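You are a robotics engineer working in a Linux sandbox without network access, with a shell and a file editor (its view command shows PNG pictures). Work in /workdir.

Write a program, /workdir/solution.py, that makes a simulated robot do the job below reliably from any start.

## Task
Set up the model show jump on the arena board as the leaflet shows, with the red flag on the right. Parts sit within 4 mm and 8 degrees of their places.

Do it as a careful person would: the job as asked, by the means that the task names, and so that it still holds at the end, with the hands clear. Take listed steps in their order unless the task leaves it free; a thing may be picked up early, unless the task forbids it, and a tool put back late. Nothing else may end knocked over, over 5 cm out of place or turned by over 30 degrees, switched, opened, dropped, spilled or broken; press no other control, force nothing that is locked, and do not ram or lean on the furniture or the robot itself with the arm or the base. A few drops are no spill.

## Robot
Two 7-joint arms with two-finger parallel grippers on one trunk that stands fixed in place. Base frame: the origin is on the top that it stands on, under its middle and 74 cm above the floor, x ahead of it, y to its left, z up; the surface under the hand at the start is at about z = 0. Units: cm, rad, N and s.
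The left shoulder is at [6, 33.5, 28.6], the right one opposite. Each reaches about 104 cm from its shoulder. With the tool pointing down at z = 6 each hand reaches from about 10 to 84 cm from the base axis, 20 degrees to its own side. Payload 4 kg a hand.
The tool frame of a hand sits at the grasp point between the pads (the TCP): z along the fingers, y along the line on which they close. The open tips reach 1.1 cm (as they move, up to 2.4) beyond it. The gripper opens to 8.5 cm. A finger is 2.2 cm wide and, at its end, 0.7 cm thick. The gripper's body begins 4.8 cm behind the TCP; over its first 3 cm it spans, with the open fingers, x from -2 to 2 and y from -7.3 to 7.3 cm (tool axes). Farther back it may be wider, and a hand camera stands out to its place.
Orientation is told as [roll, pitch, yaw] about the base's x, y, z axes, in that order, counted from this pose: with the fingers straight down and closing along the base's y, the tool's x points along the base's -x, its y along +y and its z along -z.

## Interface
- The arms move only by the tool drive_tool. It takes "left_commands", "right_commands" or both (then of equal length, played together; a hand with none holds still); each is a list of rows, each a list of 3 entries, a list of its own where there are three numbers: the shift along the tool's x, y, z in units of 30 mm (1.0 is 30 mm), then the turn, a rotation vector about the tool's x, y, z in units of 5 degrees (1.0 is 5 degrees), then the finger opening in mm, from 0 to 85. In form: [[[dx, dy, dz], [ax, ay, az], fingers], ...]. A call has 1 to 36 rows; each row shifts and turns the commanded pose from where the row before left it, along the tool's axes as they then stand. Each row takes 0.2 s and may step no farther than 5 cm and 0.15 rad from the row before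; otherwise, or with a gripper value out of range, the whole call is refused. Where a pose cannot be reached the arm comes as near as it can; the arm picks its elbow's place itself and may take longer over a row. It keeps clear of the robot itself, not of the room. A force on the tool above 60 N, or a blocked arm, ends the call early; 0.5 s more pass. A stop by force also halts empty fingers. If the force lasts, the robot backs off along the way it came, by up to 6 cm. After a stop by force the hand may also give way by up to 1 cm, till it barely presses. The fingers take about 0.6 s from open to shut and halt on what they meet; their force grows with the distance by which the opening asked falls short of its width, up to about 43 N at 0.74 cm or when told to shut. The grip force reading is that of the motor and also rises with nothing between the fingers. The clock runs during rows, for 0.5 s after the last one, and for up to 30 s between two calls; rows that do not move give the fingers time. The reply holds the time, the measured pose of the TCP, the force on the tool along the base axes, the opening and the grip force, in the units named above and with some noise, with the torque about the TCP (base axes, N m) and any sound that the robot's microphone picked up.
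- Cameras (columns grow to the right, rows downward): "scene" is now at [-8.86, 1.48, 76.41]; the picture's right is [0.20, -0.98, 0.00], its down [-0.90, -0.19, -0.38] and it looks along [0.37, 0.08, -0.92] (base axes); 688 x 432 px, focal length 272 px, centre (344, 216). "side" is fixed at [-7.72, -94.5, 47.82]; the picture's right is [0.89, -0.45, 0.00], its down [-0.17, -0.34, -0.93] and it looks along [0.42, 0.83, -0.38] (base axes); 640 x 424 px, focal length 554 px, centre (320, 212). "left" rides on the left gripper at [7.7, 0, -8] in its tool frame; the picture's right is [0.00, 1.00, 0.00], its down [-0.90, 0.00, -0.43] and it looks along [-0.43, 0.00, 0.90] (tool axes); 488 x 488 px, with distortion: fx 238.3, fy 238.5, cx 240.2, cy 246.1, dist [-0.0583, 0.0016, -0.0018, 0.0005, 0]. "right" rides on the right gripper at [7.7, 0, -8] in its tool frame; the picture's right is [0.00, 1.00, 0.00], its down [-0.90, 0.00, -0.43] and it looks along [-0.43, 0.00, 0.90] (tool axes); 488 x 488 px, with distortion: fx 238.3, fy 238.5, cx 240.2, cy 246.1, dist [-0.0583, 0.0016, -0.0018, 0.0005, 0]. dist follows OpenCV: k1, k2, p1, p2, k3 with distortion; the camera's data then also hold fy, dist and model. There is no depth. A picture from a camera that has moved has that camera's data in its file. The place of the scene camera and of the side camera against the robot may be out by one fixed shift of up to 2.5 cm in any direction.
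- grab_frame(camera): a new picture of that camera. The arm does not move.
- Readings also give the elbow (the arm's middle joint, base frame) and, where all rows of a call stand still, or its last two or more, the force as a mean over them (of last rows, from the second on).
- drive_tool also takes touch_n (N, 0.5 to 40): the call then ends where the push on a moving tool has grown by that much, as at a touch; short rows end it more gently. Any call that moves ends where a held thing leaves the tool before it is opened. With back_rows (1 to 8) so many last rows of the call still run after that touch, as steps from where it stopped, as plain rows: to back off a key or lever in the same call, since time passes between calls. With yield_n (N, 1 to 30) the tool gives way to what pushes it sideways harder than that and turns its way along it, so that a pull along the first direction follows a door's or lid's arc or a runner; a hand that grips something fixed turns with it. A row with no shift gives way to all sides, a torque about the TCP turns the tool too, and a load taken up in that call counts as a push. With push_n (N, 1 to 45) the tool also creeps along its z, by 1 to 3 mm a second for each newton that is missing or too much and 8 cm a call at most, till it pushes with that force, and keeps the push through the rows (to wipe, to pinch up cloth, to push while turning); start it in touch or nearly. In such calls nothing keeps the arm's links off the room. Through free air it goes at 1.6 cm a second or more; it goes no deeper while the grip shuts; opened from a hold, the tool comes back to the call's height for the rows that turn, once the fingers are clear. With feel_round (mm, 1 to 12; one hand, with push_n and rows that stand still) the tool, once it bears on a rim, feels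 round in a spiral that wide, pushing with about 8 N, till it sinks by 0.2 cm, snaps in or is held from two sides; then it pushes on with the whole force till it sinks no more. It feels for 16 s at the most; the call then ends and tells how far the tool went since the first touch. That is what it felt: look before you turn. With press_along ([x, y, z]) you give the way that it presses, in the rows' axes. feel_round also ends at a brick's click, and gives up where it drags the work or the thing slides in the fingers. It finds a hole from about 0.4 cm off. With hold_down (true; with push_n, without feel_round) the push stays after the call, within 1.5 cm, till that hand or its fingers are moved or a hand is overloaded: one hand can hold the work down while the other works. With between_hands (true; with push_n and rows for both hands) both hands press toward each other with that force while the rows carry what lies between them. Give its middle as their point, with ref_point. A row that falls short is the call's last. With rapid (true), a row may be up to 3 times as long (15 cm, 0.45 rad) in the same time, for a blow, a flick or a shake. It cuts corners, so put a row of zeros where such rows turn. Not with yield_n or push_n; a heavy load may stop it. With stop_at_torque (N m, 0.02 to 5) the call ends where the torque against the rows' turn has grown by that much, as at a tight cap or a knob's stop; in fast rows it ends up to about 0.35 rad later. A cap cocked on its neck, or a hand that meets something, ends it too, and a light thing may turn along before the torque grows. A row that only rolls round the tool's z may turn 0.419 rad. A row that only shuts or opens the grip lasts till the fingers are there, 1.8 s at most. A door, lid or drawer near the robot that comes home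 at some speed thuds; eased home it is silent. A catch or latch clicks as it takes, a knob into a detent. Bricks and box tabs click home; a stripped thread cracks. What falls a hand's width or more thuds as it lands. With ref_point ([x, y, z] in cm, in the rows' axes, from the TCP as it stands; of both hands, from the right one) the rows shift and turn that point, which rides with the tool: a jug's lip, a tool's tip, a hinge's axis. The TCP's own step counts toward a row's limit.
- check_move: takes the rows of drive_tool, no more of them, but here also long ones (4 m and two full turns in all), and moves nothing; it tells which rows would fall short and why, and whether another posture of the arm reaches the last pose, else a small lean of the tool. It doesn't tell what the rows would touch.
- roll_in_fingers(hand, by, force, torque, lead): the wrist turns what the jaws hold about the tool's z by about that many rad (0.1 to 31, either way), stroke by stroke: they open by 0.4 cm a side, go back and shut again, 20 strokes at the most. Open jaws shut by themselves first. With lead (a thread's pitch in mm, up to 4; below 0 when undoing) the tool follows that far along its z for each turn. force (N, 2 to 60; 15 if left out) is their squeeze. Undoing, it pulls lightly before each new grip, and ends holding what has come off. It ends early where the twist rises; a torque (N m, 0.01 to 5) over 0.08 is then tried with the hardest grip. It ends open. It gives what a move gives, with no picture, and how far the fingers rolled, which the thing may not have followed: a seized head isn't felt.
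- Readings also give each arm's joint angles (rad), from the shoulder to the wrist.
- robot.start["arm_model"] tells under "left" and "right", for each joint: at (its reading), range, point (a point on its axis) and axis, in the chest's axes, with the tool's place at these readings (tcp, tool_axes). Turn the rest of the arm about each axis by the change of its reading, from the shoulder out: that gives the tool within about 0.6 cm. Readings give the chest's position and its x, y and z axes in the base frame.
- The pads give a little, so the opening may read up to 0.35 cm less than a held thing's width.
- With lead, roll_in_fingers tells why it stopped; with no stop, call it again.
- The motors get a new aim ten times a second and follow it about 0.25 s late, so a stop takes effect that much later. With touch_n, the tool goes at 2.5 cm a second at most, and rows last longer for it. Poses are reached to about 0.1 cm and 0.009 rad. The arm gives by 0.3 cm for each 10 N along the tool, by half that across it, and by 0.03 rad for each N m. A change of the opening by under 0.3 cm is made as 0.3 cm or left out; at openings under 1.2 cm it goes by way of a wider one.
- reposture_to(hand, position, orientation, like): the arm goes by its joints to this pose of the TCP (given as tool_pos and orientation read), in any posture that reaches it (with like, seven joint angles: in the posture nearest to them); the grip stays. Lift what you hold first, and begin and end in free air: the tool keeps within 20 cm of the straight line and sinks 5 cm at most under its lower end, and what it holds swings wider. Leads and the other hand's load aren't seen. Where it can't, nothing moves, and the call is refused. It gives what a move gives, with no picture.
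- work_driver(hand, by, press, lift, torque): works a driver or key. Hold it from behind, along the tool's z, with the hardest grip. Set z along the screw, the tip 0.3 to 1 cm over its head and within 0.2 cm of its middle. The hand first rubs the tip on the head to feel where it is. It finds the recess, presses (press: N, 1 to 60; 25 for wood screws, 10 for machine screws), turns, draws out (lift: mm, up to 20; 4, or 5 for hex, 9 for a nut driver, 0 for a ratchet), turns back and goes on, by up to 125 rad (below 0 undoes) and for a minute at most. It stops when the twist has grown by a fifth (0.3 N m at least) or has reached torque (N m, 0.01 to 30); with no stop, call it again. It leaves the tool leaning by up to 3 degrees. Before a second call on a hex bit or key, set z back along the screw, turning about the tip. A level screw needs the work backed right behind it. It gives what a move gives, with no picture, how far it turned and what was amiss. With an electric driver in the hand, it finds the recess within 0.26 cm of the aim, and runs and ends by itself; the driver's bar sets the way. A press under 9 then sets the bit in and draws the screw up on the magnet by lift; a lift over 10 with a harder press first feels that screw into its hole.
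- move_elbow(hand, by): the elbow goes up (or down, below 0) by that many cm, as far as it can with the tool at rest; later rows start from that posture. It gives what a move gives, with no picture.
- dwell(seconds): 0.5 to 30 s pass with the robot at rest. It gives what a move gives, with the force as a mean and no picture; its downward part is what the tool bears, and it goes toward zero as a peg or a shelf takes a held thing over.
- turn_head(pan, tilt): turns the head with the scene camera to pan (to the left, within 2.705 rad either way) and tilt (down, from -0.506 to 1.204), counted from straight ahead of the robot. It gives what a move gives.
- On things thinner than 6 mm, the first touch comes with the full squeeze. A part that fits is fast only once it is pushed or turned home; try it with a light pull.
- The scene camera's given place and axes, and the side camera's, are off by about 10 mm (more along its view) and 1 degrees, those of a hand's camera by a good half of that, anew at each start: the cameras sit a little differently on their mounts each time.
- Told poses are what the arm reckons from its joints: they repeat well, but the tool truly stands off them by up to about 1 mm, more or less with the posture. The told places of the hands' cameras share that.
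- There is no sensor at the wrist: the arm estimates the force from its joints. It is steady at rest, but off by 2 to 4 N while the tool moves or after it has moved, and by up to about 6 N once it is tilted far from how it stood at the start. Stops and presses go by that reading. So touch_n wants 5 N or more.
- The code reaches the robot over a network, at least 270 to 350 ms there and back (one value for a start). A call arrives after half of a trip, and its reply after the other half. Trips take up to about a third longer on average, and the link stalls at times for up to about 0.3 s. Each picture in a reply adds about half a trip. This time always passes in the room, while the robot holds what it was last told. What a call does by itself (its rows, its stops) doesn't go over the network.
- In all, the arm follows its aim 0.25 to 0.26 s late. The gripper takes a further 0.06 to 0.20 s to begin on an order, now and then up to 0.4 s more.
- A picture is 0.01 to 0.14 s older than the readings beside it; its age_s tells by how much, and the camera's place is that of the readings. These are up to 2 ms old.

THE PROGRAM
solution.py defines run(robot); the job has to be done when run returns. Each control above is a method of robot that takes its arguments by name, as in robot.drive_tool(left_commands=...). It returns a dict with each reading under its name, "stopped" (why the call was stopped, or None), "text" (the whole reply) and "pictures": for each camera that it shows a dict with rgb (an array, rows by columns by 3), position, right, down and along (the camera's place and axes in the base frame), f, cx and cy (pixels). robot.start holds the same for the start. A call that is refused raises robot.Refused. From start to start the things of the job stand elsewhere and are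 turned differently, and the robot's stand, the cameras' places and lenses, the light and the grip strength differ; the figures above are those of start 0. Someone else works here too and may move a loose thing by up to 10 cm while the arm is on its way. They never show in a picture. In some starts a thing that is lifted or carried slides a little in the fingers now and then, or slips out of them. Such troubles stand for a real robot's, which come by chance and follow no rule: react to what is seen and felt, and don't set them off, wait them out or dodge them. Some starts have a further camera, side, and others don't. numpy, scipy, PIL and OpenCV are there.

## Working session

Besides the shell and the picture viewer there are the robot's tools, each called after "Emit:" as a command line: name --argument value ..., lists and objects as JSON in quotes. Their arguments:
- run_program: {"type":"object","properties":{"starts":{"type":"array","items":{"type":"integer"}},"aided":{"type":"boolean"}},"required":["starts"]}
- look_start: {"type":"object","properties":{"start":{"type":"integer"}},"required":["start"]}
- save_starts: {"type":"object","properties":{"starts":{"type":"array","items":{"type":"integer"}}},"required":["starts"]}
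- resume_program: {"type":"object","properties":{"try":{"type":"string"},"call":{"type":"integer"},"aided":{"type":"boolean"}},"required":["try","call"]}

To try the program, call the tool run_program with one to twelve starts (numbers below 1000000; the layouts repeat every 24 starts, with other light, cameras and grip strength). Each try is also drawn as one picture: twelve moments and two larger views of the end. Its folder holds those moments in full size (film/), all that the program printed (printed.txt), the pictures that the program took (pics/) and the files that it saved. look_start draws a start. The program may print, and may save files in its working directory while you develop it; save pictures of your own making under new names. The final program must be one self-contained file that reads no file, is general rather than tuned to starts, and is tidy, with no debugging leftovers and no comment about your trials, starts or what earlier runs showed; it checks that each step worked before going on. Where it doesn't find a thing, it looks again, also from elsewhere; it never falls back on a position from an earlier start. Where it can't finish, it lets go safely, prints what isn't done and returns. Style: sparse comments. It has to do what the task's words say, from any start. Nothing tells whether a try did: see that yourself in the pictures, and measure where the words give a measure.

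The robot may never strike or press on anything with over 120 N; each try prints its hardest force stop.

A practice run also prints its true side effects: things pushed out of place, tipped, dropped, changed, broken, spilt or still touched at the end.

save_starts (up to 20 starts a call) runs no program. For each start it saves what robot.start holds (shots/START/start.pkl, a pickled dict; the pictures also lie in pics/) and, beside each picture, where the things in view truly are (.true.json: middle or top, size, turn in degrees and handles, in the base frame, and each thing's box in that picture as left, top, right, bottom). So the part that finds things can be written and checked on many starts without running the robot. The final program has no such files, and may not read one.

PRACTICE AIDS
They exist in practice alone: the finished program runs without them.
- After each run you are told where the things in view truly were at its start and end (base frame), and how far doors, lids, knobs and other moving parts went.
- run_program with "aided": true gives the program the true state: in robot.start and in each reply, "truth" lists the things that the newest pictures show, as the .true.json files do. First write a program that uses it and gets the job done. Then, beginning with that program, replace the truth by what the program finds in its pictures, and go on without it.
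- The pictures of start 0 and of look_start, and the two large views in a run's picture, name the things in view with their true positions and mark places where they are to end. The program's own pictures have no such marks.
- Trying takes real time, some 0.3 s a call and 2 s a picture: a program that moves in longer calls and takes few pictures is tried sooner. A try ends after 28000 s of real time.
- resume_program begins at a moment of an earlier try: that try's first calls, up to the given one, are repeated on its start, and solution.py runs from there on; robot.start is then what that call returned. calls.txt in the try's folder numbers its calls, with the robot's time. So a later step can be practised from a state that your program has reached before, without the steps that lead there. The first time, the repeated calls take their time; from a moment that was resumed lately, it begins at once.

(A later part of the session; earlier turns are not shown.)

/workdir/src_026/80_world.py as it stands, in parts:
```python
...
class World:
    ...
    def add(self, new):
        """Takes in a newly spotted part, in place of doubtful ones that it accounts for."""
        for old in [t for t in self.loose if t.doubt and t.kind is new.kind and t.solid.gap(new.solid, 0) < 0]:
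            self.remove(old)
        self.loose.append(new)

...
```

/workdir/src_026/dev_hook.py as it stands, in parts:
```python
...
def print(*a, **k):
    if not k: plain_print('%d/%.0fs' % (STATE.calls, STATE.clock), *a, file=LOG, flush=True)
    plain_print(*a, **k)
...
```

Emit:
run_program --starts '[2012,2013,2014,2015,2016,2017,2018,2019,2020,2021,2022,2023]' --aided false

```text
start 2012: the program ran to its end; ended at 872 s after 343 calls; force stops 0; side effects: none; picture: runs/048_start2012/film.png
truly, at the start (base frame, cm): arena board middle [27.0, 22.6, 0.9], turned 93.0 degrees; short standard middle [42.8, 57.4, 6.6], turned -84.0 degrees; jump cup middle [10.3, -8.9, 0.8], turned 117.0 degrees; short standard middle [44.0, 46.3, 6.6], turned -84.0 degrees; jump cup middle [29.4, -9.8, 0.8], turned 16.0 degrees; red striped pole middle [23.1, 55.8, 1.8], turned -118.0 degrees; tall standard middle [42.1, 63.0, 8.6], turned -84.0 degrees; jump cup middle [26.3, -26.5, 0.8], turned -175.0 degrees; tall standard middle [43.4, 51.9, 8.6], turned -84.0 degrees; jump cup middle [43.9, -20.0, 0.8], turned 59.0 degrees; blue striped pole middle [27.5, 53.5, 1.8], turned -118.0 degrees; brick wall middle [23.9, -9.3, 2.5], turned 92.0 degrees; flower planter middle [31.1, -18.0, 1.6], turned -25.0 degrees; white flag middle [29.4, 1.6, 3.0], turned 103.0 degrees; flower planter middle [44.2, 3.4, 1.6], turned -159.0 degrees; red flag middle [40.3, -10.7, 3.0], turned 121.0 degrees
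truly, at the end (base frame, cm): arena board middle [27.0, 22.6, 0.9], turned 93.0 degrees; short standard middle [26.3, 36.1, 6.7], turned 3.0 degrees; jump cup middle [21.6, 9.8, 11.9], turned 93.0 degrees; short standard middle [27.9, 9.1, 6.7], turned 93.0 degrees; jump cup middle [27.8, 10.2, 8.9], turned 94.0 degrees; red striped pole middle [27.1, 22.6, 9.1], turned 93.0 degrees; tall standard middle [20.1, 35.7, 8.7], turned -177.0 degrees; jump cup middle [20.1, 34.6, 11.9], turned -87.0 degrees; tall standard middle [21.7, 8.7, 8.7], turned 3.0 degrees; jump cup middle [26.4, 35.0, 8.9], turned -87.0 degrees; blue striped pole middle [20.9, 22.3, 12.1], turned 94.0 degrees; brick wall middle [27.1, 22.7, 3.8], turned -87.0 degrees; flower planter middle [32.2, 27.9, 2.9], turned 93.0 degrees; white flag middle [21.7, 7.8, 18.4], turned -87.0 degrees; flower planter middle [32.9, 18.0, 2.9], turned 93.0 degrees; red flag middle [20.0, 36.7, 18.4], turned 93.0 degrees
Trying again: the fingers missed the planter.
The jump is set up.

start 2013: the program ran to its end; ended at 1334 s after 457 calls; force stops 0; side effects: none; picture: runs/048_start2013/film.png
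truly, at the start (base frame, cm): arena board middle [29.1, -1.6, 0.9], turned -90.0 degrees; short standard middle [44.0, 32.2, 6.6], turned -85.0 degrees; jump cup middle [42.2, 2.2, 0.8], turned 69.0 degrees; short standard middle [45.1, 21.1, 6.6], turned -85.0 degrees; jump cup middle [37.8, -31.1, 0.8], turned -106.0 degrees; red striped pole middle [25.4, 34.7, 1.8], turned -81.0 degrees; tall standard middle [43.5, 37.8, 8.6], turned -85.0 degrees; jump cup middle [48.0, -31.9, 0.8], turned 65.0 degrees; tall standard middle [44.6, 26.7, 8.6], turned -85.0 degrees; jump cup middle [16.2, -26.2, 0.8], turned 109.0 degrees; blue striped pole middle [30.4, 35.5, 1.8], turned -81.0 degrees; brick wall middle [26.5, -30.1, 2.5], turned 66.0 degrees; flower planter middle [49.3, -10.3, 1.6], turned -47.0 degrees; white flag middle [44.0, -25.9, 3.0], turned -39.0 degrees; flower planter middle [32.7, -44.4, 1.6], turned 81.0 degrees; red flag middle [60.3, -35.2, 3.0], turned 40.0 degrees
truly, at the end (base frame, cm): arena board middle [29.1, -1.6, 0.9], turned -89.0 degrees; short standard middle [29.2, -15.1, 6.7], turned -89.0 degrees; jump cup middle [35.2, 10.9, 11.9], turned -89.0 degrees; short standard middle [28.9, 11.9, 6.7], turned -179.0 degrees; jump cup middle [35.4, -14.0, 11.9], turned 90.0 degrees; red striped pole middle [29.1, -1.5, 9.1], turned 91.0 degrees; tall standard middle [35.4, -15.0, 8.7], turned -90.0 degrees; jump cup middle [29.2, -14.0, 8.9], turned 91.0 degrees; tall standard middle [35.1, 12.0, 8.7], turned -89.0 degrees; jump cup middle [29.0, 10.9, 8.9], turned -89.0 degrees; blue striped pole middle [35.3, -1.6, 12.1], turned 91.0 degrees; brick wall middle [29.1, -1.6, 3.8], turned -90.0 degrees; flower planter middle [23.5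, 3.4, 2.9], turned 91.0 degrees; white flag middle [35.1, 13.0, 18.4], turned 90.0 degrees; flower planter middle [23.7, -6.6, 2.9], turned -89.0 degrees; red flag middle [35.4, -16.0, 18.4], turned -90.0 degrees
Trying again: the fingers missed the planter.
Trying again: the white flag slipped out of the fingers.
The jump is set up.

start 2014: the program ran to its end; ended at 927 s after 349 calls; force stops 0; side effects: none; picture: runs/048_start2014/film.png
truly, at the start (base frame, cm): arena board middle [21.6, 17.5, 0.9], turned -90.0 degrees; short standard middle [35.8, 51.4, 6.6], turned -98.0 degrees; jump cup middle [33.6, -10.1, 0.8], turned 79.0 degrees; short standard middle [34.3, 40.3, 6.6], turned -98.0 degrees; jump cup middle [24.4, -17.0, 0.8], turned -60.0 degrees; red striped pole middle [12.9, 53.7, 1.8], turned -100.0 degrees; tall standard middle [36.6, 56.9, 8.6], turned -98.0 degrees; jump cup middle [6.5, 11.8, 0.8], turned -58.0 degrees; tall standard middle [35.1, 45.8, 8.6], turned -98.0 degrees; jump cup middle [25.9, -26.6, 0.8], turned -19.0 degrees; blue striped pole middle [17.8, 52.8, 1.8], turned -100.0 degrees; brick wall middle [8.3, -17.5, 2.5], turned -106.0 degrees; flower planter middle [36.0, 8.1, 1.6], turned -97.0 degrees; white flag middle [34.6, -0.5, 3.0], turned -26.0 degrees; flower planter middle [20.7, -4.6, 1.6], turned 62.0 degrees; red flag middle [45.1, -19.0, 3.0], turned -20.0 degrees
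truly, at the end (base frame, cm): arena board middle [21.7, 17.5, 0.9], turned -90.0 degrees; short standard middle [21.7, 31.0, 6.7], turned 0.0 degrees; jump cup middle [27.9, 5.0, 11.9], turned 90.0 degrees; short standard middle [21.6, 4.0, 6.7], turned -91.0 degrees; jump cup middle [21.7, 5.1, 8.9], turned 89.0 degrees; red striped pole middle [21.7, 17.6, 9.1], turned 90.0 degrees; tall standard middle [27.9, 4.0, 8.7], turned 180.0 degrees; jump cup middle [21.8, 29.9, 8.9], turned -90.0 degrees; tall standard middle [27.9, 31.0, 8.7], turned -90.0 degrees; jump cup middle [28.0, 29.9, 11.9], turned -90.0 degrees; blue striped pole middle [27.9, 17.5, 12.1], turned 90.0 degrees; brick wall middle [21.7, 17.5, 3.8], turned 90.0 degrees; flower planter middle [16.2, 12.5, 2.9], turned -90.0 degrees; white flag middle [27.9, 31.9, 18.4], turned 89.0 degrees; flower planter middle [16.2, 22.5, 2.9], turned -90.0 degrees; red flag middle [27.9, 3.0, 18.4], turned -90.0 degrees
The jump is set up.

start 2015: the program ran to its end; ended at 853 s after 326 calls; force stops 0; side effects: none; picture: runs/048_start2015/film.png
truly, at the start (base frame, cm): arena board middle [33.2, 14.1, 0.9], turned -141.0 degrees; short standard middle [65.7, 31.3, 6.6], turned -152.0 degrees; jump cup middle [11.6, -11.2, 0.8], turned -109.0 degrees; short standard middle [55.8, 26.0, 6.6], turned -152.0 degrees; jump cup middle [35.2, -5.4, 0.8], turned 173.0 degrees; red striped pole middle [48.2, 46.7, 1.8], turned -145.0 degrees; tall standard middle [70.6, 33.9, 8.6], turned -152.0 degrees; jump cup middle [8.8, 20.6, 0.8], turned 84.0 degrees; tall standard middle [60.7, 28.7, 8.6], turned -152.0 degrees; jump cup middle [19.3, -3.7, 0.8], turned -82.0 degrees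; blue striped pole middle [51.0, 42.6, 1.8], turned -145.0 degrees; brick wall middle [-6.6, -16.0, 2.5], turned -102.0 degrees; flower planter middle [21.0, -12.3, 1.6], turned 174.0 degrees; white flag middle [31.4, -18.2, 3.0], turned 179.0 degrees; flower planter middle [10.2, -3.2, 1.6], turned 62.0 degrees; red flag middle [23.9, -28.4, 3.0], turned 42.0 degrees
truly, at the end (base frame, cm): arena board middle [33.2, 14.2, 0.9], turned -141.0 degrees; short standard middle [22.8, 5.7, 6.7], turned -141.0 degrees; jump cup middle [46.9, 17.2, 11.9], turned -141.0 degrees; short standard middle [43.7, 22.7, 6.7], turned -141.0 degrees; jump cup middle [27.5, 1.6, 11.9], turned 39.0 degrees; red striped pole middle [33.2, 14.2, 9.1], turned -141.0 degrees; tall standard middle [26.7, 0.9, 8.7], turned 39.0 degrees; jump cup middle [42.9, 22.0, 8.9], turned -141.0 degrees; tall standard middle [47.7, 17.9, 8.7], turned -141.0 degrees; jump cup middle [23.5, 6.4, 8.9], turned 40.0 degrees; blue striped pole middle [37.1, 9.4, 12.1], turned -141.0 degrees; brick wall middle [33.3, 14.2, 3.8], turned 39.0 degrees; flower planter middle [33.6, 21.6, 2.9], turned 39.0 degrees; white flag middle [48.5, 18.5, 18.4], turned 39.0 degrees; flower planter middle [25.9, 15.4, 2.9], turned 39.0 degrees; red flag middle [25.9, 0.3, 18.4], turned -140.0 degrees
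The jump is set up.

start 2016: the program ran to its end; ended at 858 s after 338 calls; force stops 0; side effects: none; picture: runs/048_start2016/film.png
truly, at the start (base frame, cm): arena board middle [25.2, -3.1, 0.9], turned 4.0 degrees; short standard middle [41.9, 28.1, 6.6], turned -87.0 degrees; jump cup middle [30.1, -35.9, 0.8], turned 102.0 degrees; short standard middle [42.5, 16.9, 6.6], turned -87.0 degrees; jump cup middle [36.2, -39.1, 0.8], turned -56.0 degrees; red striped pole middle [26.3, 26.0, 1.8], turned -115.0 degrees; tall standard middle [41.6, 33.7, 8.6], turned -87.0 degrees; jump cup middle [45.2, -40.3, 0.8], turned 32.0 degrees; tall standard middle [42.2, 22.5, 8.6], turned -87.0 degrees; jump cup middle [16.8, -21.6, 0.8], turned -74.0 degrees; blue striped pole middle [30.8, 23.8, 1.8], turned -115.0 degrees; brick wall middle [27.8, -25.0, 2.5], turned 140.0 degrees; flower planter middle [41.4, -23.2, 1.6], turned 23.0 degrees; white flag middle [42.3, -32.1, 3.0], turned -15.0 degrees; flower planter middle [54.6, -48.6, 1.6], turned -22.0 degrees; red flag middle [49.2, -27.9, 3.0], turned 11.0 degrees
truly, at the end (base frame, cm): arena board middle [25.2, -3.2, 0.9], turned 4.0 degrees; short standard middle [11.7, -4.1, 6.7], turned -176.0 degrees; jump cup middle [12.8, -4.1, 8.9], turned 4.0 degrees; short standard middle [38.7, -2.3, 6.7], turned -86.0 degrees; jump cup middle [37.6, -2.4, 8.9], turned -176.0 degrees; red striped pole middle [25.3, -3.2, 9.1], turned 4.0 degrees; tall standard middle [11.3, 2.0, 8.7], turned 4.0 degrees; jump cup middle [37.2, 3.8, 11.9], turned -176.0 degrees; tall standard middle [38.3, 3.9, 8.7], turned 4.0 degrees; jump cup middle [12.4, 2.2, 11.9], turned 4.0 degrees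; blue striped pole middle [24.9, 3.0, 12.1], turned -176.0 degrees; brick wall middle [25.2, -3.2, 3.8], turned -176.0 degrees; flower planter middle [30.5, -8.3, 2.9], turned -176.0 degrees; white flag middle [10.3, 2.0, 18.4], turned -176.0 degrees; flower planter middle [20.6, -9.1, 2.9], turned -176.0 degrees; red flag middle [39.3, 4.0, 18.4], turned 4.0 degrees
Trying again: the fingers missed the planter.
The jump is set up.

start 2017: the program ran to its end; ended at 793 s after 323 calls; force stops 0; side effects: none; picture: runs/048_start2017/film.png
truly, at the start (base frame, cm): arena board middle [30.4, 22.2, 0.9], turned -87.0 degrees; short standard middle [38.8, 56.9, 6.6], turned -83.0 degrees; jump cup middle [56.7, -3.9, 0.8], turned 115.0 degrees; short standard middle [40.1, 45.8, 6.6], turned -83.0 degrees; jump cup middle [30.4, -1.2, 0.8], turned 109.0 degrees; red striped pole middle [24.0, 58.2, 1.8], turned -86.0 degrees; tall standard middle [38.1, 62.5, 8.6], turned -83.0 degrees; jump cup middle [48.4, 4.5, 0.8], turned -67.0 degrees; tall standard middle [39.5, 51.3, 8.6], turned -83.0 degrees; jump cup middle [34.8, -27.5, 0.8], turned -36.0 degrees; blue striped pole middle [29.0, 58.5, 1.8], turned -86.0 degrees; brick wall middle [5.8, 14.6, 2.5], turned -88.0 degrees; flower planter middle [51.6, -17.8, 1.6], turned 49.0 degrees; white flag middle [44.4, -6.3, 3.0], turned 48.0 degrees; flower planter middle [36.7, -8.2, 1.6], turned -33.0 degrees; red flag middle [40.7, -17.6, 3.0], turned -104.0 degrees
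truly, at the end (base frame, cm): arena board middle [30.2, 22.1, 0.9], turned -88.0 degrees; short standard middle [29.7, 35.5, 6.7], turned -177.0 degrees; jump cup middle [35.9, 34.8, 11.9], turned -88.0 degrees; short standard middle [30.8, 8.6, 6.7], turned -88.0 degrees; jump cup middle [30.7, 9.6, 8.9], turned 92.0 degrees; red striped pole middle [30.2, 22.1, 9.1], turned -88.0 degrees; tall standard middle [37.0, 8.8, 8.7], turned 92.0 degrees; jump cup middle [37.0, 9.9, 11.9], turned 92.0 degrees; tall standard middle [35.8, 35.8, 8.7], turned 2.0 degrees; jump cup middle [29.8, 34.5, 8.9], turned -87.0 degrees; blue striped pole middle [36.4, 22.3, 12.1], turned -87.0 degrees; brick wall middle [30.2, 22.1, 3.8], turned -88.0 degrees; flower planter middle [24.5, 26.8, 2.9], turned -87.0 degrees; white flag middle [35.8, 36.7, 18.4], turned 92.0 degrees; flower planter middle [25.0, 16.9, 2.9], turned 93.0 degrees; red flag middle [37.1, 7.8, 18.4], turned -87.0 degrees
The jump is set up.

start 2018: the program ran to its end; ended at 951 s after 378 calls; force stops 0; side effects: none; picture: runs/048_start2018/film.png
truly, at the start (base frame, cm): arena board middle [29.8, 24.1, 0.9], turned -40.0 degrees; short standard middle [58.8, 32.6, 6.6], turned -144.0 degrees; jump cup middle [14.6, 1.3, 0.8], turned -36.0 degrees; short standard middle [49.7, 26.0, 6.6], turned -144.0 degrees; jump cup middle [27.2, -4.0, 0.8], turned 20.0 degrees; red striped pole middle [46.7, 48.5, 1.8], turned -158.0 degrees; tall standard middle [63.4, 35.8, 8.6], turned -144.0 degrees; jump cup middle [7.5, -5.6, 0.8], turned 152.0 degrees; tall standard middle [54.3, 29.3, 8.6], turned -144.0 degrees; jump cup middle [15.5, -7.3, 0.8], turned -10.0 degrees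; blue striped pole middle [48.5, 43.8, 1.8], turned -158.0 degrees; brick wall middle [-8.5, -16.1, 2.5], turned -8.0 degrees; flower planter middle [26.0, -30.3, 1.6], turned 112.0 degrees; white flag middle [26.5, -17.5, 3.0], turned -179.0 degrees; flower planter middle [11.2, 13.3, 1.6], turned 172.0 degrees; red flag middle [11.7, -12.9, 3.0], turned 143.0 degrees
truly, at the end (base frame, cm): arena board middle [29.8, 24.2, 0.9], turned -40.0 degrees; short standard middle [19.5, 32.9, 6.7], turned 50.0 degrees; jump cup middle [39.3, 16.1, 8.9], turned 140.0 degrees; short standard middle [40.0, 15.4, 6.7], turned -130.0 degrees; jump cup middle [43.3, 20.9, 11.9], turned 140.0 degrees; red striped pole middle [29.8, 24.2, 9.1], turned 139.0 degrees; tall standard middle [23.5, 37.6, 8.7], turned 50.0 degrees; jump cup middle [20.3, 32.3, 8.9], turned -40.0 degrees; tall standard middle [44.1, 20.2, 8.7], turned 140.0 degrees; jump cup middle [24.3, 37.0, 11.9], turned -40.0 degrees; blue striped pole middle [33.8, 29.0, 12.1], turned -40.0 degrees; brick wall middle [29.8, 24.2, 3.8], turned -40.0 degrees; flower planter middle [22.4, 23.2, 2.9], turned -40.0 degrees; white flag middle [22.8, 38.3, 18.4], turned 140.0 degrees; flower planter middle [30.0, 16.8, 2.9], turned 140.0 degrees; red flag middle [44.8, 19.5, 18.4], turned -40.0 degrees
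The jump is set up.

start 2019: the program ran to its end; ended at 937 s after 392 calls; force stops 0; side effects: none; picture: runs/048_start2019/film.png
truly, at the start (base frame, cm): arena board middle [26.4, 14.3, 0.9], turned -13.0 degrees; short standard middle [36.9, 46.0, 6.6], turned -92.0 degrees; jump cup middle [26.9, -5.0, 0.8], turned 139.0 degrees; short standard middle [36.5, 34.8, 6.6], turned -92.0 degrees; jump cup middle [56.1, -17.0, 0.8], turned -91.0 degrees; red striped pole middle [24.1, 48.3, 1.8], turned -81.0 degrees; tall standard middle [37.2, 51.6, 8.6], turned -92.0 degrees; jump cup middle [17.9, -5.9, 0.8], turned 121.0 degrees; tall standard middle [36.7, 40.4, 8.6], turned -92.0 degrees; jump cup middle [12.7, -25.5, 0.8], turned 118.0 degrees; blue striped pole middle [29.0, 49.1, 1.8], turned -81.0 degrees; brick wall middle [26.6, -18.6, 2.5], turned 110.0 degrees; flower planter middle [38.8, -34.6, 1.6], turned 159.0 degrees; white flag middle [55.5, -7.5, 3.0], turned -74.0 degrees; flower planter middle [39.4, -5.5, 1.6], turned -5.0 degrees; red flag middle [48.5, -11.1, 3.0], turned -55.0 degrees
truly, at the end (base frame, cm): arena board middle [26.4, 14.4, 0.9], turned -12.0 degrees; short standard middle [13.2, 17.3, 6.7], turned -103.0 degrees; jump cup middle [38.5, 11.7, 8.9], turned 168.0 degrees; short standard middle [39.6, 11.4, 6.7], turned 78.0 degrees; jump cup middle [14.2, 17.0, 8.9], turned -13.0 degrees; red striped pole middle [26.5, 14.4, 9.1], turned 168.0 degrees; tall standard middle [14.5, 23.3, 8.7], turned -12.0 degrees; jump cup middle [39.9, 17.7, 11.9], turned 167.0 degrees; tall standard middle [40.9, 17.5, 8.7], turned -103.0 degrees; jump cup middle [15.6, 23.1, 11.9], turned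 -12.0 degrees; blue striped pole middle [27.7, 20.5, 12.1], turned -12.0 degrees; brick wall middle [26.4, 14.3, 3.8], turned 168.0 degrees; flower planter middle [20.3, 10.0, 2.9], turned 168.0 degrees; white flag middle [13.6, 23.5, 18.4], turned 167.0 degrees; flower planter middle [30.1, 7.9, 2.9], turned 168.0 degrees; red flag middle [41.9, 17.2, 18.4], turned -12.0 degrees
Trying again: the fingers missed the planter.
Trying again: the planter wasn't made out in the fingers.
The jump is set up.

start 2020: the program ran to its end; ended at 897 s after 347 calls; force stops 0; side effects: none; picture: runs/048_start2020/film.png
truly, at the start (base frame, cm): arena board middle [28.3, 22.5, 0.9], turned -100.0 degrees; short standard middle [42.3, 57.7, 6.6], turned -105.0 degrees; jump cup middle [16.4, -4.2, 0.8], turned -127.0 degrees; short standard middle [39.4, 46.9, 6.6], turned -105.0 degrees; jump cup middle [40.8, -20.1, 0.8], turned 8.0 degrees; red striped pole middle [22.0, 57.3, 1.8], turned -106.0 degrees; tall standard middle [43.7, 63.1, 8.6], turned -105.0 degrees; jump cup middle [35.8, 0.4, 0.8], turned 164.0 degrees; tall standard middle [40.8, 52.3, 8.6], turned -105.0 degrees; jump cup middle [40.9, -28.4, 0.8], turned 167.0 degrees; blue striped pole middle [26.8, 55.9, 1.8], turned -106.0 degrees; brick wall middle [18.0, -18.4, 2.5], turned 172.0 degrees; flower planter middle [42.1, 0.1, 1.6], turned -91.0 degrees; white flag middle [51.3, -6.9, 3.0], turned -163.0 degrees; flower planter middle [47.3, 14.8, 1.6], turned -179.0 degrees; red flag middle [26.5, -9.8, 3.0], turned -107.0 degrees
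truly, at the end (base frame, cm): arena board middle [28.2, 22.4, 0.9], turned -101.0 degrees; short standard middle [25.7, 9.2, 6.7], turned -101.0 degrees; jump cup middle [36.6, 33.5, 11.9], turned -100.0 degrees; short standard middle [30.7, 35.7, 6.7], turned 169.0 degrees; jump cup middle [25.9, 10.2, 8.9], turned 79.0 degrees; red striped pole middle [28.3, 22.4, 9.1], turned 79.0 degrees; tall standard middle [31.8, 8.0, 8.7], turned 79.0 degrees; jump cup middle [32.0, 9.0, 11.9], turned 79.0 degrees; tall standard middle [36.8, 34.5, 8.7], turned -100.0 degrees; jump cup middle [30.5, 34.6, 8.9], turned -100.0 degrees; blue striped pole middle [34.3, 21.3, 12.1], turned -101.0 degrees; brick wall middle [28.2, 22.5, 3.8], turned -101.0 degrees; flower planter middle [21.9, 18.6, 2.9], turned -101.0 degrees; white flag middle [37.0, 35.5, 18.4], turned 80.0 degrees; flower planter middle [23.7, 28.3, 2.9], turned -100.0 degrees; red flag middle [31.6, 7.0, 18.4], turned -101.0 degrees
Trying again: the fingers missed the cup.
The jump is set up.

start 2021: the program ran to its end; ended at 839 s after 342 calls; force stops 0; side effects: none; picture: runs/048_start2021/film.png
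truly, at the start (base frame, cm): arena board middle [32.7, 17.8, 0.9], turned -99.0 degrees; short standard middle [39.1, 55.0, 6.6], turned -65.0 degrees; jump cup middle [49.3, 0.4, 0.8], turned -105.0 degrees; short standard middle [43.9, 44.9, 6.6], turned -65.0 degrees; jump cup middle [47.9, 7.4, 0.8], turned -94.0 degrees; red striped pole middle [15.7, 49.3, 1.8], turned -71.0 degrees; tall standard middle [36.7, 60.1, 8.6], turned -65.0 degrees; jump cup middle [5.5, -8.8, 0.8], turned -126.0 degrees; tall standard middle [41.5, 49.9, 8.6], turned -65.0 degrees; jump cup middle [38.0, -25.9, 0.8], turned -113.0 degrees; blue striped pole middle [20.4, 51.0, 1.8], turned -71.0 degrees; brick wall middle [18.6, -8.0, 2.5], turned 147.0 degrees; flower planter middle [22.2, -26.6, 1.6], turned 158.0 degrees; white flag middle [61.7, -2.9, 3.0], turned -14.0 degrees; flower planter middle [30.8, -12.2, 1.6], turned -68.0 degrees; red flag middle [47.1, -16.8, 3.0], turned 93.0 degrees
truly, at the end (base frame, cm): arena board middle [32.7, 17.8, 0.9], turned -99.0 degrees; short standard middle [30.5, 4.5, 6.7], turned 81.0 degrees; jump cup middle [36.8, 4.5, 11.9], turned 80.0 degrees; short standard middle [34.9, 31.1, 6.7], turned -99.0 degrees; jump cup middle [30.7, 5.5, 8.9], turned 80.0 degrees; red striped pole middle [32.7, 17.7, 9.1], turned -99.0 degrees; tall standard middle [36.6, 3.4, 8.7], turned -100.0 degrees; jump cup middle [40.8, 29.1, 11.9], turned -99.0 degrees; tall standard middle [41.0, 30.1, 8.7], turned 80.0 degrees; jump cup middle [34.7, 30.0, 8.9], turned -99.0 degrees; blue striped pole middle [38.8, 16.7, 12.1], turned -100.0 degrees; brick wall middle [32.7, 17.8, 3.8], turned -99.0 degrees; flower planter middle [28.1, 23.6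, 2.9], turned 81.0 degrees; white flag middle [41.1, 31.1, 18.4], turned 81.0 degrees; flower planter middle [26.5, 13.8, 2.9], turned -100.0 degrees; red flag middle [36.5, 2.5, 18.4], turned -99.0 degrees
The jump is set up.

start 2022: the program ran to its end; ended at 943 s after 351 calls; force stops 0; side effects: none; picture: runs/048_start2022/film.png
truly, at the start (base frame, cm): arena board middle [30.2, 12.9, 0.9], turned -82.0 degrees; short standard middle [36.6, 50.0, 6.6], turned -95.0 degrees; jump cup middle [38.1, -18.9, 0.8], turned -140.0 degrees; short standard middle [35.6, 38.8, 6.6], turned -95.0 degrees; jump cup middle [35.0, -30.4, 0.8], turned 146.0 degrees; red striped pole middle [20.4, 48.8, 1.8], turned -98.0 degrees; tall standard middle [37.1, 55.5, 8.6], turned -95.0 degrees; jump cup middle [32.1, -39.8, 0.8], turned 18.0 degrees; tall standard middle [36.1, 44.4, 8.6], turned -95.0 degrees; jump cup middle [29.1, -12.9, 0.8], turned 158.0 degrees; blue striped pole middle [25.4, 48.1, 1.8], turned -98.0 degrees; brick wall middle [24.2, -30.4, 2.5], turned -94.0 degrees; flower planter middle [10.7, 2.9, 1.6], turned -95.0 degrees; white flag middle [44.9, -23.6, 3.0], turned -165.0 degrees; flower planter middle [13.2, -11.9, 1.6], turned 79.0 degrees; red flag middle [47.2, -32.2, 3.0], turned -164.0 degrees
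truly, at the end (base frame, cm): arena board middle [30.2, 12.8, 0.9], turned -82.0 degrees; short standard middle [28.4, 26.2, 6.7], turned 8.0 degrees; jump cup middle [38.0, 1.3, 11.9], turned 97.0 degrees; short standard middle [32.0, -0.5, 6.7], turned -82.0 degrees; jump cup middle [28.5, 25.2, 8.9], turned -82.0 degrees; red striped pole middle [30.2, 12.8, 9.1], turned -82.0 degrees; tall standard middle [38.1, 0.3, 8.7], turned 98.0 degrees; jump cup middle [34.7, 26.0, 11.9], turned -82.0 degrees; tall standard middle [34.6, 27.1, 8.7], turned -172.0 degrees; jump cup middle [31.9, 0.5, 8.9], turned 98.0 degrees; blue striped pole middle [36.4, 13.7, 12.1], turned -82.0 degrees; brick wall middle [30.2, 12.8, 3.8], turned 98.0 degrees; flower planter middle [24.1, 17.1, 2.9], turned 98.0 degrees; white flag middle [34.4, 28.0, 18.4], turned 98.0 degrees; flower planter middle [25.4, 7.2, 2.9], turned 98.0 degrees; red flag middle [38.2, -0.7, 18.4], turned -82.0 degrees
Trying again: the cup slipped out of the fingers.
The jump is set up.

start 2023: the program ran to its end; ended at 881 s after 333 calls; force stops 0; side effects: none; picture: runs/048_start2023/film.png
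truly, at the start (base frame, cm): arena board middle [30.9, 12.3, 0.9], turned -95.0 degrees; short standard middle [40.9, 46.0, 6.6], turned -81.0 degrees; jump cup middle [12.0, 18.4, 0.8], turned 148.0 degrees; short standard middle [42.5, 34.9, 6.6], turned -81.0 degrees; jump cup middle [43.8, -15.1, 0.8], turned -92.0 degrees; red striped pole middle [21.4, 45.2, 1.8], turned -82.0 degrees; tall standard middle [40.1, 51.5, 8.6], turned -81.0 degrees; jump cup middle [49.2, -25.5, 0.8], turned -77.0 degrees; tall standard middle [41.7, 40.5, 8.6], turned -81.0 degrees; jump cup middle [21.6, -9.9, 0.8], turned -33.0 degrees; blue striped pole middle [26.4, 45.9, 1.8], turned -82.0 degrees; brick wall middle [24.7, -17.9, 2.5], turned 0.0 degrees; flower planter middle [25.8, -38.0, 1.6], turned 34.0 degrees; white flag middle [43.9, -9.0, 3.0], turned -40.0 degrees; flower planter middle [38.9, -22.0, 1.6], turned 80.0 degrees; red flag middle [51.2, -9.3, 3.0], turned -16.0 degrees
truly, at the end (base frame, cm): arena board middle [31.0, 12.2, 0.9], turned -96.0 degrees; short standard middle [29.6, -1.3, 6.7], turned -96.0 degrees; jump cup middle [32.3, 24.6, 8.9], turned -96.0 degrees; short standard middle [32.4, 25.6, 6.7], turned -96.0 degrees; jump cup middle [35.8, -0.9, 11.9], turned 84.0 degrees; red striped pole middle [31.0, 12.2, 9.1], turned 84.0 degrees; tall standard middle [35.7, -1.9, 8.7], turned 84.0 degrees; jump cup middle [38.5, 23.8, 11.9], turned -96.0 degrees; tall standard middle [38.6, 24.9, 8.7], turned -96.0 degrees; jump cup middle [29.7, -0.2, 8.9], turned 84.0 degrees; blue striped pole middle [37.2, 11.4, 12.1], turned -96.0 degrees; brick wall middle [31.0, 12.1, 3.8], turned -96.0 degrees; flower planter middle [26.0, 17.8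, 2.9], turned -96.0 degrees; white flag middle [38.7, 25.8, 18.4], turned 84.0 degrees; flower planter middle [25.0, 7.8, 2.9], turned 84.0 degrees; red flag middle [35.7, -2.9, 18.4], turned -96.0 degrees
The jump is set up.
```

```bash
cd /workdir && md5sum solution.py v/sol_026.py && ls runs/048_start2013 && cat runs/048_start2013/printed.txt && grep -rl "truly" runs/048_start2013 | head; tail -5 runs/048_start2013/calls.txt
```

```text
8c8f70ea70f982de022e1cedcc11e1f3  solution.py
8c8f70ea70f982de022e1cedcc11e1f3  v/sol_026.py
calls.txt
film
film.png
pics
printed.txt
solution.py
Trying again: the fingers missed the planter.
Trying again: the white flag slipped out of the fingers.
The jump is set up.
runs/048_start2013/solution.py
453 1317.1 s drive_tool
454 1317.4 s grab_frame
455 1324.5 s drive_tool
456 1324.8 s grab_frame
457 1333.6 s drive_tool
```

```bash
cd /workdir && cat > v/check48.py <<'E'
import numpy as np
# name x y z turn, copied from the "truly, at the end" lines
D={
2012:"B 27.0 22.6 .9 93;s 26.3 36.1 6.7 3;c 21.6 9.8 11.9 93;s 27.9 9.1 6.7 93;c 27.8 10.2 8.9 94;rp 27.1 22.6 9.1 93;t 20.1 35.7 8.7 -177;c 20.1 34.6 11.9 -87;t 21.7 8.7 8.7 3;c 26.4 35.0 8.9 -87;bp 20.9 22.3 12.1 94;w 27.1 22.7 3.8 -87;p 32.2 27.9 2.9 93;wf 21.7 7.8 18.4 -87;p 32.9 18.0 2.9 93;rf 20.0 36.7 18.4 93",
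2013:"B 29.1 -1.6 .9 -89;s 29.2 -15.1 6.7 -89;c 35.2 10.9 11.9 -89;s 28.9 11.9 6.7 -179;c 35.4 -14.0 11.9 90;rp 29.1 -1.5 9.1 91;t 35.4 -15.0 8.7 -90;c 29.2 -14.0 8.9 91;t 35.1 12.0 8.7 -89;c 29.0 10.9 8.9 -89;bp 35.3 -1.6 12.1 91;w 29.1 -1.6 3.8 -90;p 23.5 3.4 2.9 91;wf 35.1 13.0 18.4 90;p 23.7 -6.6 2.9 -89;rf 35.4 -16.0 18.4 -90",
2014:"B 21.7 17.5 .9 -90;s 21.7 31.0 6.7 0;c 27.9 5.0 11.9 90;s 21.6 4.0 6.7 -91;c 21.7 5.1 8.9 89;rp 21.7 17.6 9.1 90;t 27.9 4.0 8.7 180;c 21.8 29.9 8.9 -90;t 27.9 31.0 8.7 -90;c 28.0 29.9 11.9 -90;bp 27.9 17.5 12.1 90;w 21.7 17.5 3.8 90;p 16.2 12.5 2.9 -90;wf 27.9 31.9 18.4 89;p 16.2 22.5 2.9 -90;rf 27.9 3.0 18.4 -90",
2015:"B 33.2 14.2 .9 -141;s 22.8 5.7 6.7 -141;c 46.9 17.2 11.9 -141;s 43.7 22.7 6.7 -141;c 27.5 1.6 11.9 39;rp 33.2 14.2 9.1 -141;t 26.7 0.9 8.7 39;c 42.9 22.0 8.9 -141;t 47.7 17.9 8.7 -141;c 23.5 6.4 8.9 40;bp 37.1 9.4 12.1 -141;w 33.3 14.2 3.8 39;p 33.6 21.6 2.9 39;wf 48.5 18.5 18.4 39;p 25.9 15.4 2.9 39;rf 25.9 0.3 18.4 -140",
2016:"B 25.2 -3.2 .9 4;s 11.7 -4.1 6.7 -176;c 12.8 -4.1 8.9 4;s 38.7 -2.3 6.7 -86;c 37.6 -2.4 8.9 -176;rp 25.3 -3.2 9.1 4;t 11.3 2.0 8.7 4;c 37.2 3.8 11.9 -176;t 38.3 3.9 8.7 4;c 12.4 2.2 11.9 4;bp 24.9 3.0 12.1 -176;w 25.2 -3.2 3.8 -176;p 30.5 -8.3 2.9 -176;wf 10.3 2.0 18.4 -176;p 20.6 -9.1 2.9 -176;rf 39.3 4.0 18.4 4",
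2017:"B 30.2 22.1 .9 -88;s 29.7 35.5 6.7 -177;c 35.9 34.8 11.9 -88;s 30.8 8.6 6.7 -88;c 30.7 9.6 8.9 92;rp 30.2 22.1 9.1 -88;t 37.0 8.8 8.7 92;c 37.0 9.9 11.9 92;t 35.8 35.8 8.7 2;c 29.8 34.5 8.9 -87;bp 36.4 22.3 12.1 -87;w 30.2 22.1 3.8 -88;p 24.5 26.8 2.9 -87;wf 35.8 36.7 18.4 92;p 25.0 16.9 2.9 93;rf 37.1 7.8 18.4 -87",
2018:"B 29.8 24.2 .9 -40;s 19.5 32.9 6.7 50;c 39.3 16.1 8.9 140;s 40.0 15.4 6.7 -130;c 43.3 20.9 11.9 140;rp 29.8 24.2 9.1 139;t 23.5 37.6 8.7 50;c 20.3 32.3 8.9 -40;t 44.1 20.2 8.7 140;c 24.3 37.0 11.9 -40;bp 33.8 29.0 12.1 -40;w 29.8 24.2 3.8 -40;p 22.4 23.2 2.9 -40;wf 22.8 38.3 18.4 140;p 30.0 16.8 2.9 140;rf 44.8 19.5 18.4 -40",
2019:"B 26.4 14.4 .9 -12;s 13.2 17.3 6.7 -103;c 38.5 11.7 8.9 168;s 39.6 11.4 6.7 78;c 14.2 17.0 8.9 -13;rp 26.5 14.4 9.1 168;t 14.5 23.3 8.7 -12;c 39.9 17.7 11.9 167;t 40.9 17.5 8.7 -103;c 15.6 23.1 11.9 -12;bp 27.7 20.5 12.1 -12;w 26.4 14.3 3.8 168;p 20.3 10.0 2.9 168;wf 13.6 23.5 18.4 167;p 30.1 7.9 2.9 168;rf 41.9 17.2 18.4 -12",
2020:"B 28.2 22.4 .9 -101;s 25.7 9.2 6.7 -101;c 36.6 33.5 11.9 -100;s 30.7 35.7 6.7 169;c 25.9 10.2 8.9 79;rp 28.3 22.4 9.1 79;t 31.8 8.0 8.7 79;c 32.0 9.0 11.9 79;t 36.8 34.5 8.7 -100;c 30.5 34.6 8.9 -100;bp 34.3 21.3 12.1 -101;w 28.2 22.5 3.8 -101;p 21.9 18.6 2.9 -101;wf 37.0 35.5 18.4 80;p 23.7 28.3 2.9 -100;rf 31.6 7.0 18.4 -101",
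2021:"B 32.7 17.8 .9 -99;s 30.5 4.5 6.7 81;c 36.8 4.5 11.9 80;s 34.9 31.1 6.7 -99;c 30.7 5.5 8.9 80;rp 32.7 17.7 9.1 -99;t 36.6 3.4 8.7 -100;c 40.8 29.1 11.9 -99;t 41.0 30.1 8.7 80;c 34.7 30.0 8.9 -99;bp 38.8 16.7 12.1 -100;w 32.7 17.8 3.8 -99;p 28.1 23.6 2.9 81;wf 41.1 31.1 18.4 81;p 26.5 13.8 2.9 -100;rf 36.5 2.5 18.4 -99",
2022:"B 30.2 12.8 .9 -82;s 28.4 26.2 6.7 8;c 38.0 1.3 11.9 97;s 32.0 -0.5 6.7 -82;c 28.5 25.2 8.9 -82;rp 30.2 12.8 9.1 -82;t 38.1 0.3 8.7 98;c 34.7 26.0 11.9 -82;t 34.6 27.1 8.7 -172;c 31.9 0.5 8.9 98;bp 36.4 13.7 12.1 -82;w 30.2 12.8 3.8 98;p 24.1 17.1 2.9 98;wf 34.4 28.0 18.4 98;p 25.4 7.2 2.9 98;rf 38.2 -0.7 18.4 -82",
2023:"B 31.0 12.2 .9 -96;s 29.6 -1.3 6.7 -96;c 32.3 24.6 8.9 -96;s 32.4 25.6 6.7 -96;c 35.8 -0.9 11.9 84;rp 31.0 12.2 9.1 84;t 35.7 -1.9 8.7 84;c 38.5 23.8 11.9 -96;t 38.6 24.9 8.7 -96;c 29.7 -0.2 8.9 84;bp 37.2 11.4 12.1 -96;w 31.0 12.1 3.8 -96;p 26.0 17.8 2.9 -96;wf 38.7 25.8 18.4 84;p 25.0 7.8 2.9 84;rf 35.7 -2.9 18.4 -96"}
G={'s':[(13.5,0,6.7,0,90),(-13.5,0,6.7,0,90)],'t':[(13.5,6.2,8.7,0,90),(-13.5,6.2,8.7,0,90)],
'c':[(12.45,0,8.9,180,360),(-12.45,0,8.9,0,360),(12.45,6.2,11.9,180,360),(-12.45,6.2,11.9,0,360)],
'rp':[(0,0,9.1,0,180)],'bp':[(0,6.2,12.1,0,180)],'w':[(0,0,3.8,0,180)],'p':[(5,-5.5,2.9,0,180),(-5,-5.5,2.9,0,180)],
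'rf':[(14.5,6.2,18.4,0,360)],'wf':[(-14.5,6.2,18.4,180,360)]}
for s,t in D.items():
    it=[(a.split()[0],np.array(a.split()[1:],float)) for a in t.split(';')]; b=it[0][1]; a=np.radians(b[3]); R=np.array([[np.cos(a),np.sin(a)],[-np.sin(a),np.cos(a)]])
    used=set(); E=[]
    for n,v in it[1:]:
        p=np.r_[R@(v[:2]-b[:2]),v[2]]; i=int(np.argmin([np.linalg.norm(p-g[:3]) for g in G[n]])); g=G[n][i]; used.add((n,i))
        E.append((np.linalg.norm(p-g[:3]),abs((v[3]-b[3]-g[3]+g[4]/2)%g[4]-g[4]/2)))
    print(s,len(used),'places filled; worst %.1f mm, %.0f deg'%(10*max(e[0] for e in E),max(e[1] for e in E)))
E
python v/check48.py
```

```text
2012 15 places filled; worst 2.1 mm, 1 deg
2013 15 places filled; worst 1.5 mm, 1 deg
2014 15 places filled; worst 1.1 mm, 1 deg
2015 15 places filled; worst 1.3 mm, 1 deg
2016 15 places filled; worst 1.3 mm, 0 deg
2017 15 places filled; worst 2.0 mm, 1 deg
2018 15 places filled; worst 1.9 mm, 1 deg
2019 15 places filled; worst 2.5 mm, 1 deg
2020 15 places filled; worst 1.0 mm, 1 deg
2021 15 places filled; worst 1.5 mm, 1 deg
2022 15 places filled; worst 1.6 mm, 1 deg
2023 15 places filled; worst 1.7 mm, 0 deg
```

View /workdir/runs/048_start2013/film.png

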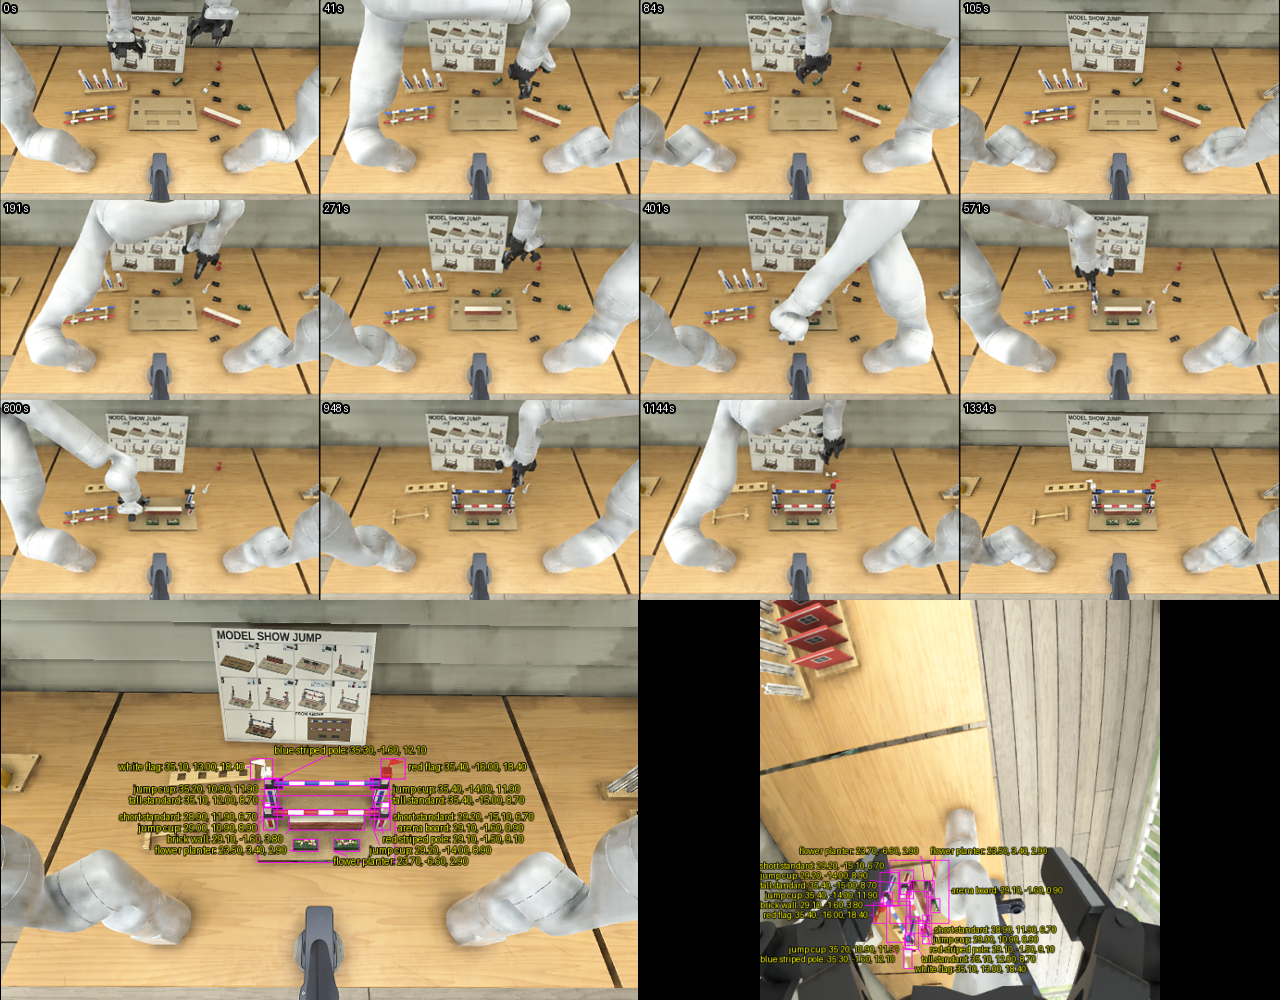

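View /workdir/runs/048_start2022/film.png

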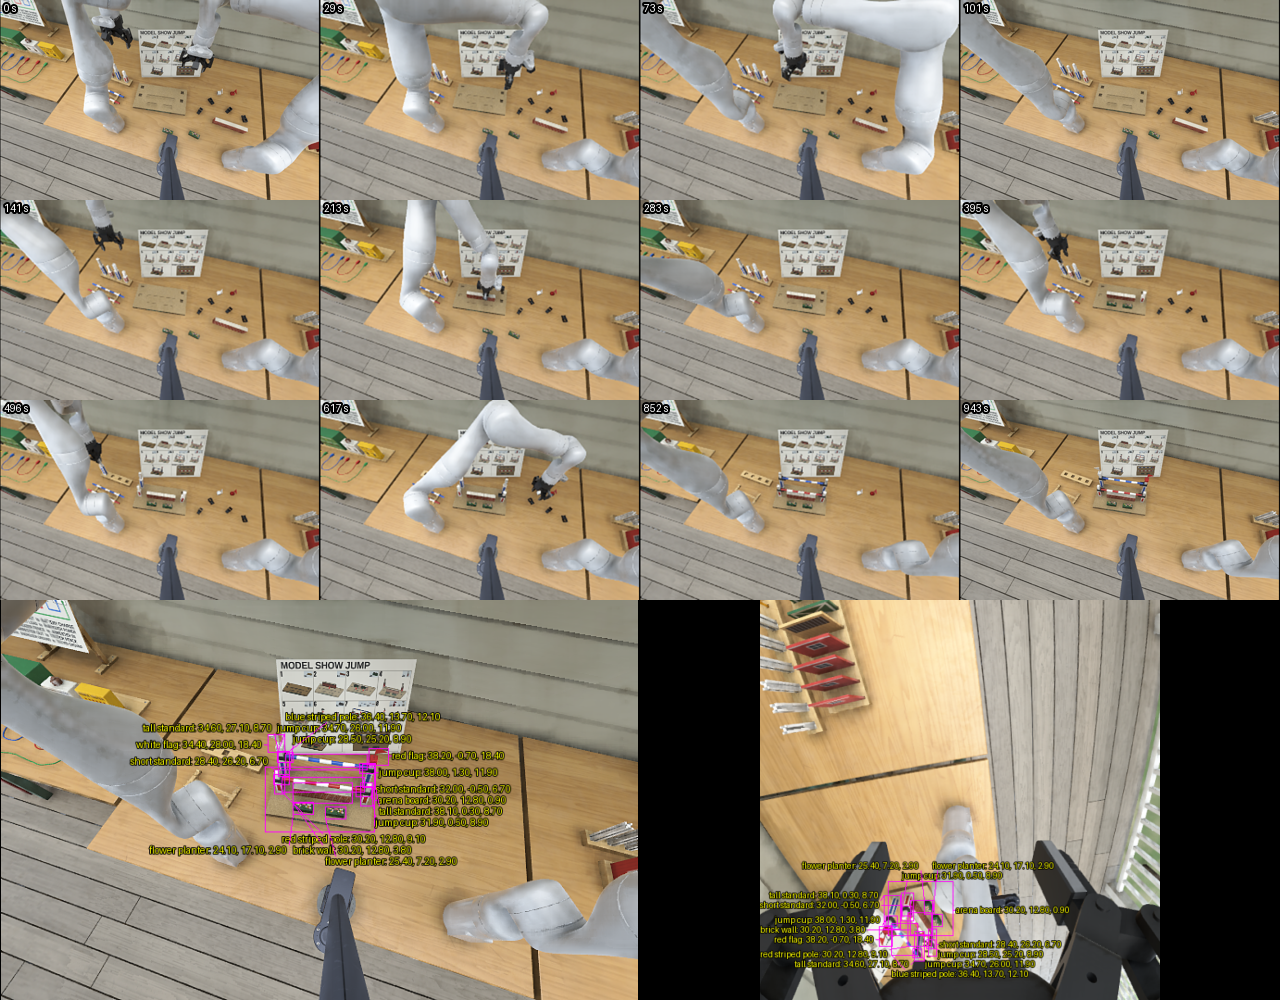

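```bash
cd /workdir && cmp solution.py runs/048_start2013/solution.py && echo same; grep -n "truly" solution.py; echo ---; grep -n "#" solution.py; echo ---; grep -n "print(" solution.py; echo ---; grep -niE "\b(trial|debug|earlier run|start [0-9]|aided|\.pkl|imwrite)\b" solution.py; python -m pyflakes solution.py 2>/dev/null | head
```

```text
same
1676:        """The board's pose as a picture shows it, most truly near a point of it; None if it doesn't show there."""
2007:        """Finds how the hand's camera truly sits, from pictures of the board from several sides."""
---
35:# ---------------------------------------------------------------- geometry
191:# ---------------------------------------------------------------- the robot's shape and reach
312:# ---------------------------------------------------------------- pictures and edge fitting
534:# ---------------------------------------------------------------- the things of the job
693:# ---------------------------------------------------------------- spotting things by colour and shape
1074:# ---------------------------------------------------------------- things that have fallen and may lie anyhow
1149:# ---------------------------------------------------------------- moving an arm
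1348:# ---------------------------------------------------------------- choosing a grasp
1512:# ---------------------------------------------------------------- what is known of the bench
1705:        if any(kind in STANDARD.values() for kind in self.lacking()):  # in the rack, one can hide behind another
1857:# ---------------------------------------------------------------- the job
1859:WIDE_MARGIN, MARGIN, TIGHT_MARGIN = 5.0, 1.2, 0.4  # kept from the leaflet and the house wall
1892:    # ---- getting about and looking
1979:    # ---- finding things
2118:    # ---- bringing a part to its place
---
1880:            print(f'Trying again: {trouble}.')
2513:                print(f'Trying again: {trouble}.')
2524:            print(f'While withdrawing: {trouble}.')
2533:        print(f'Stopping: {trouble}.')
2537:    print('Not done: ' + ', '.join(undone) + '.' if undone else 'The jump is set up.')
---
```

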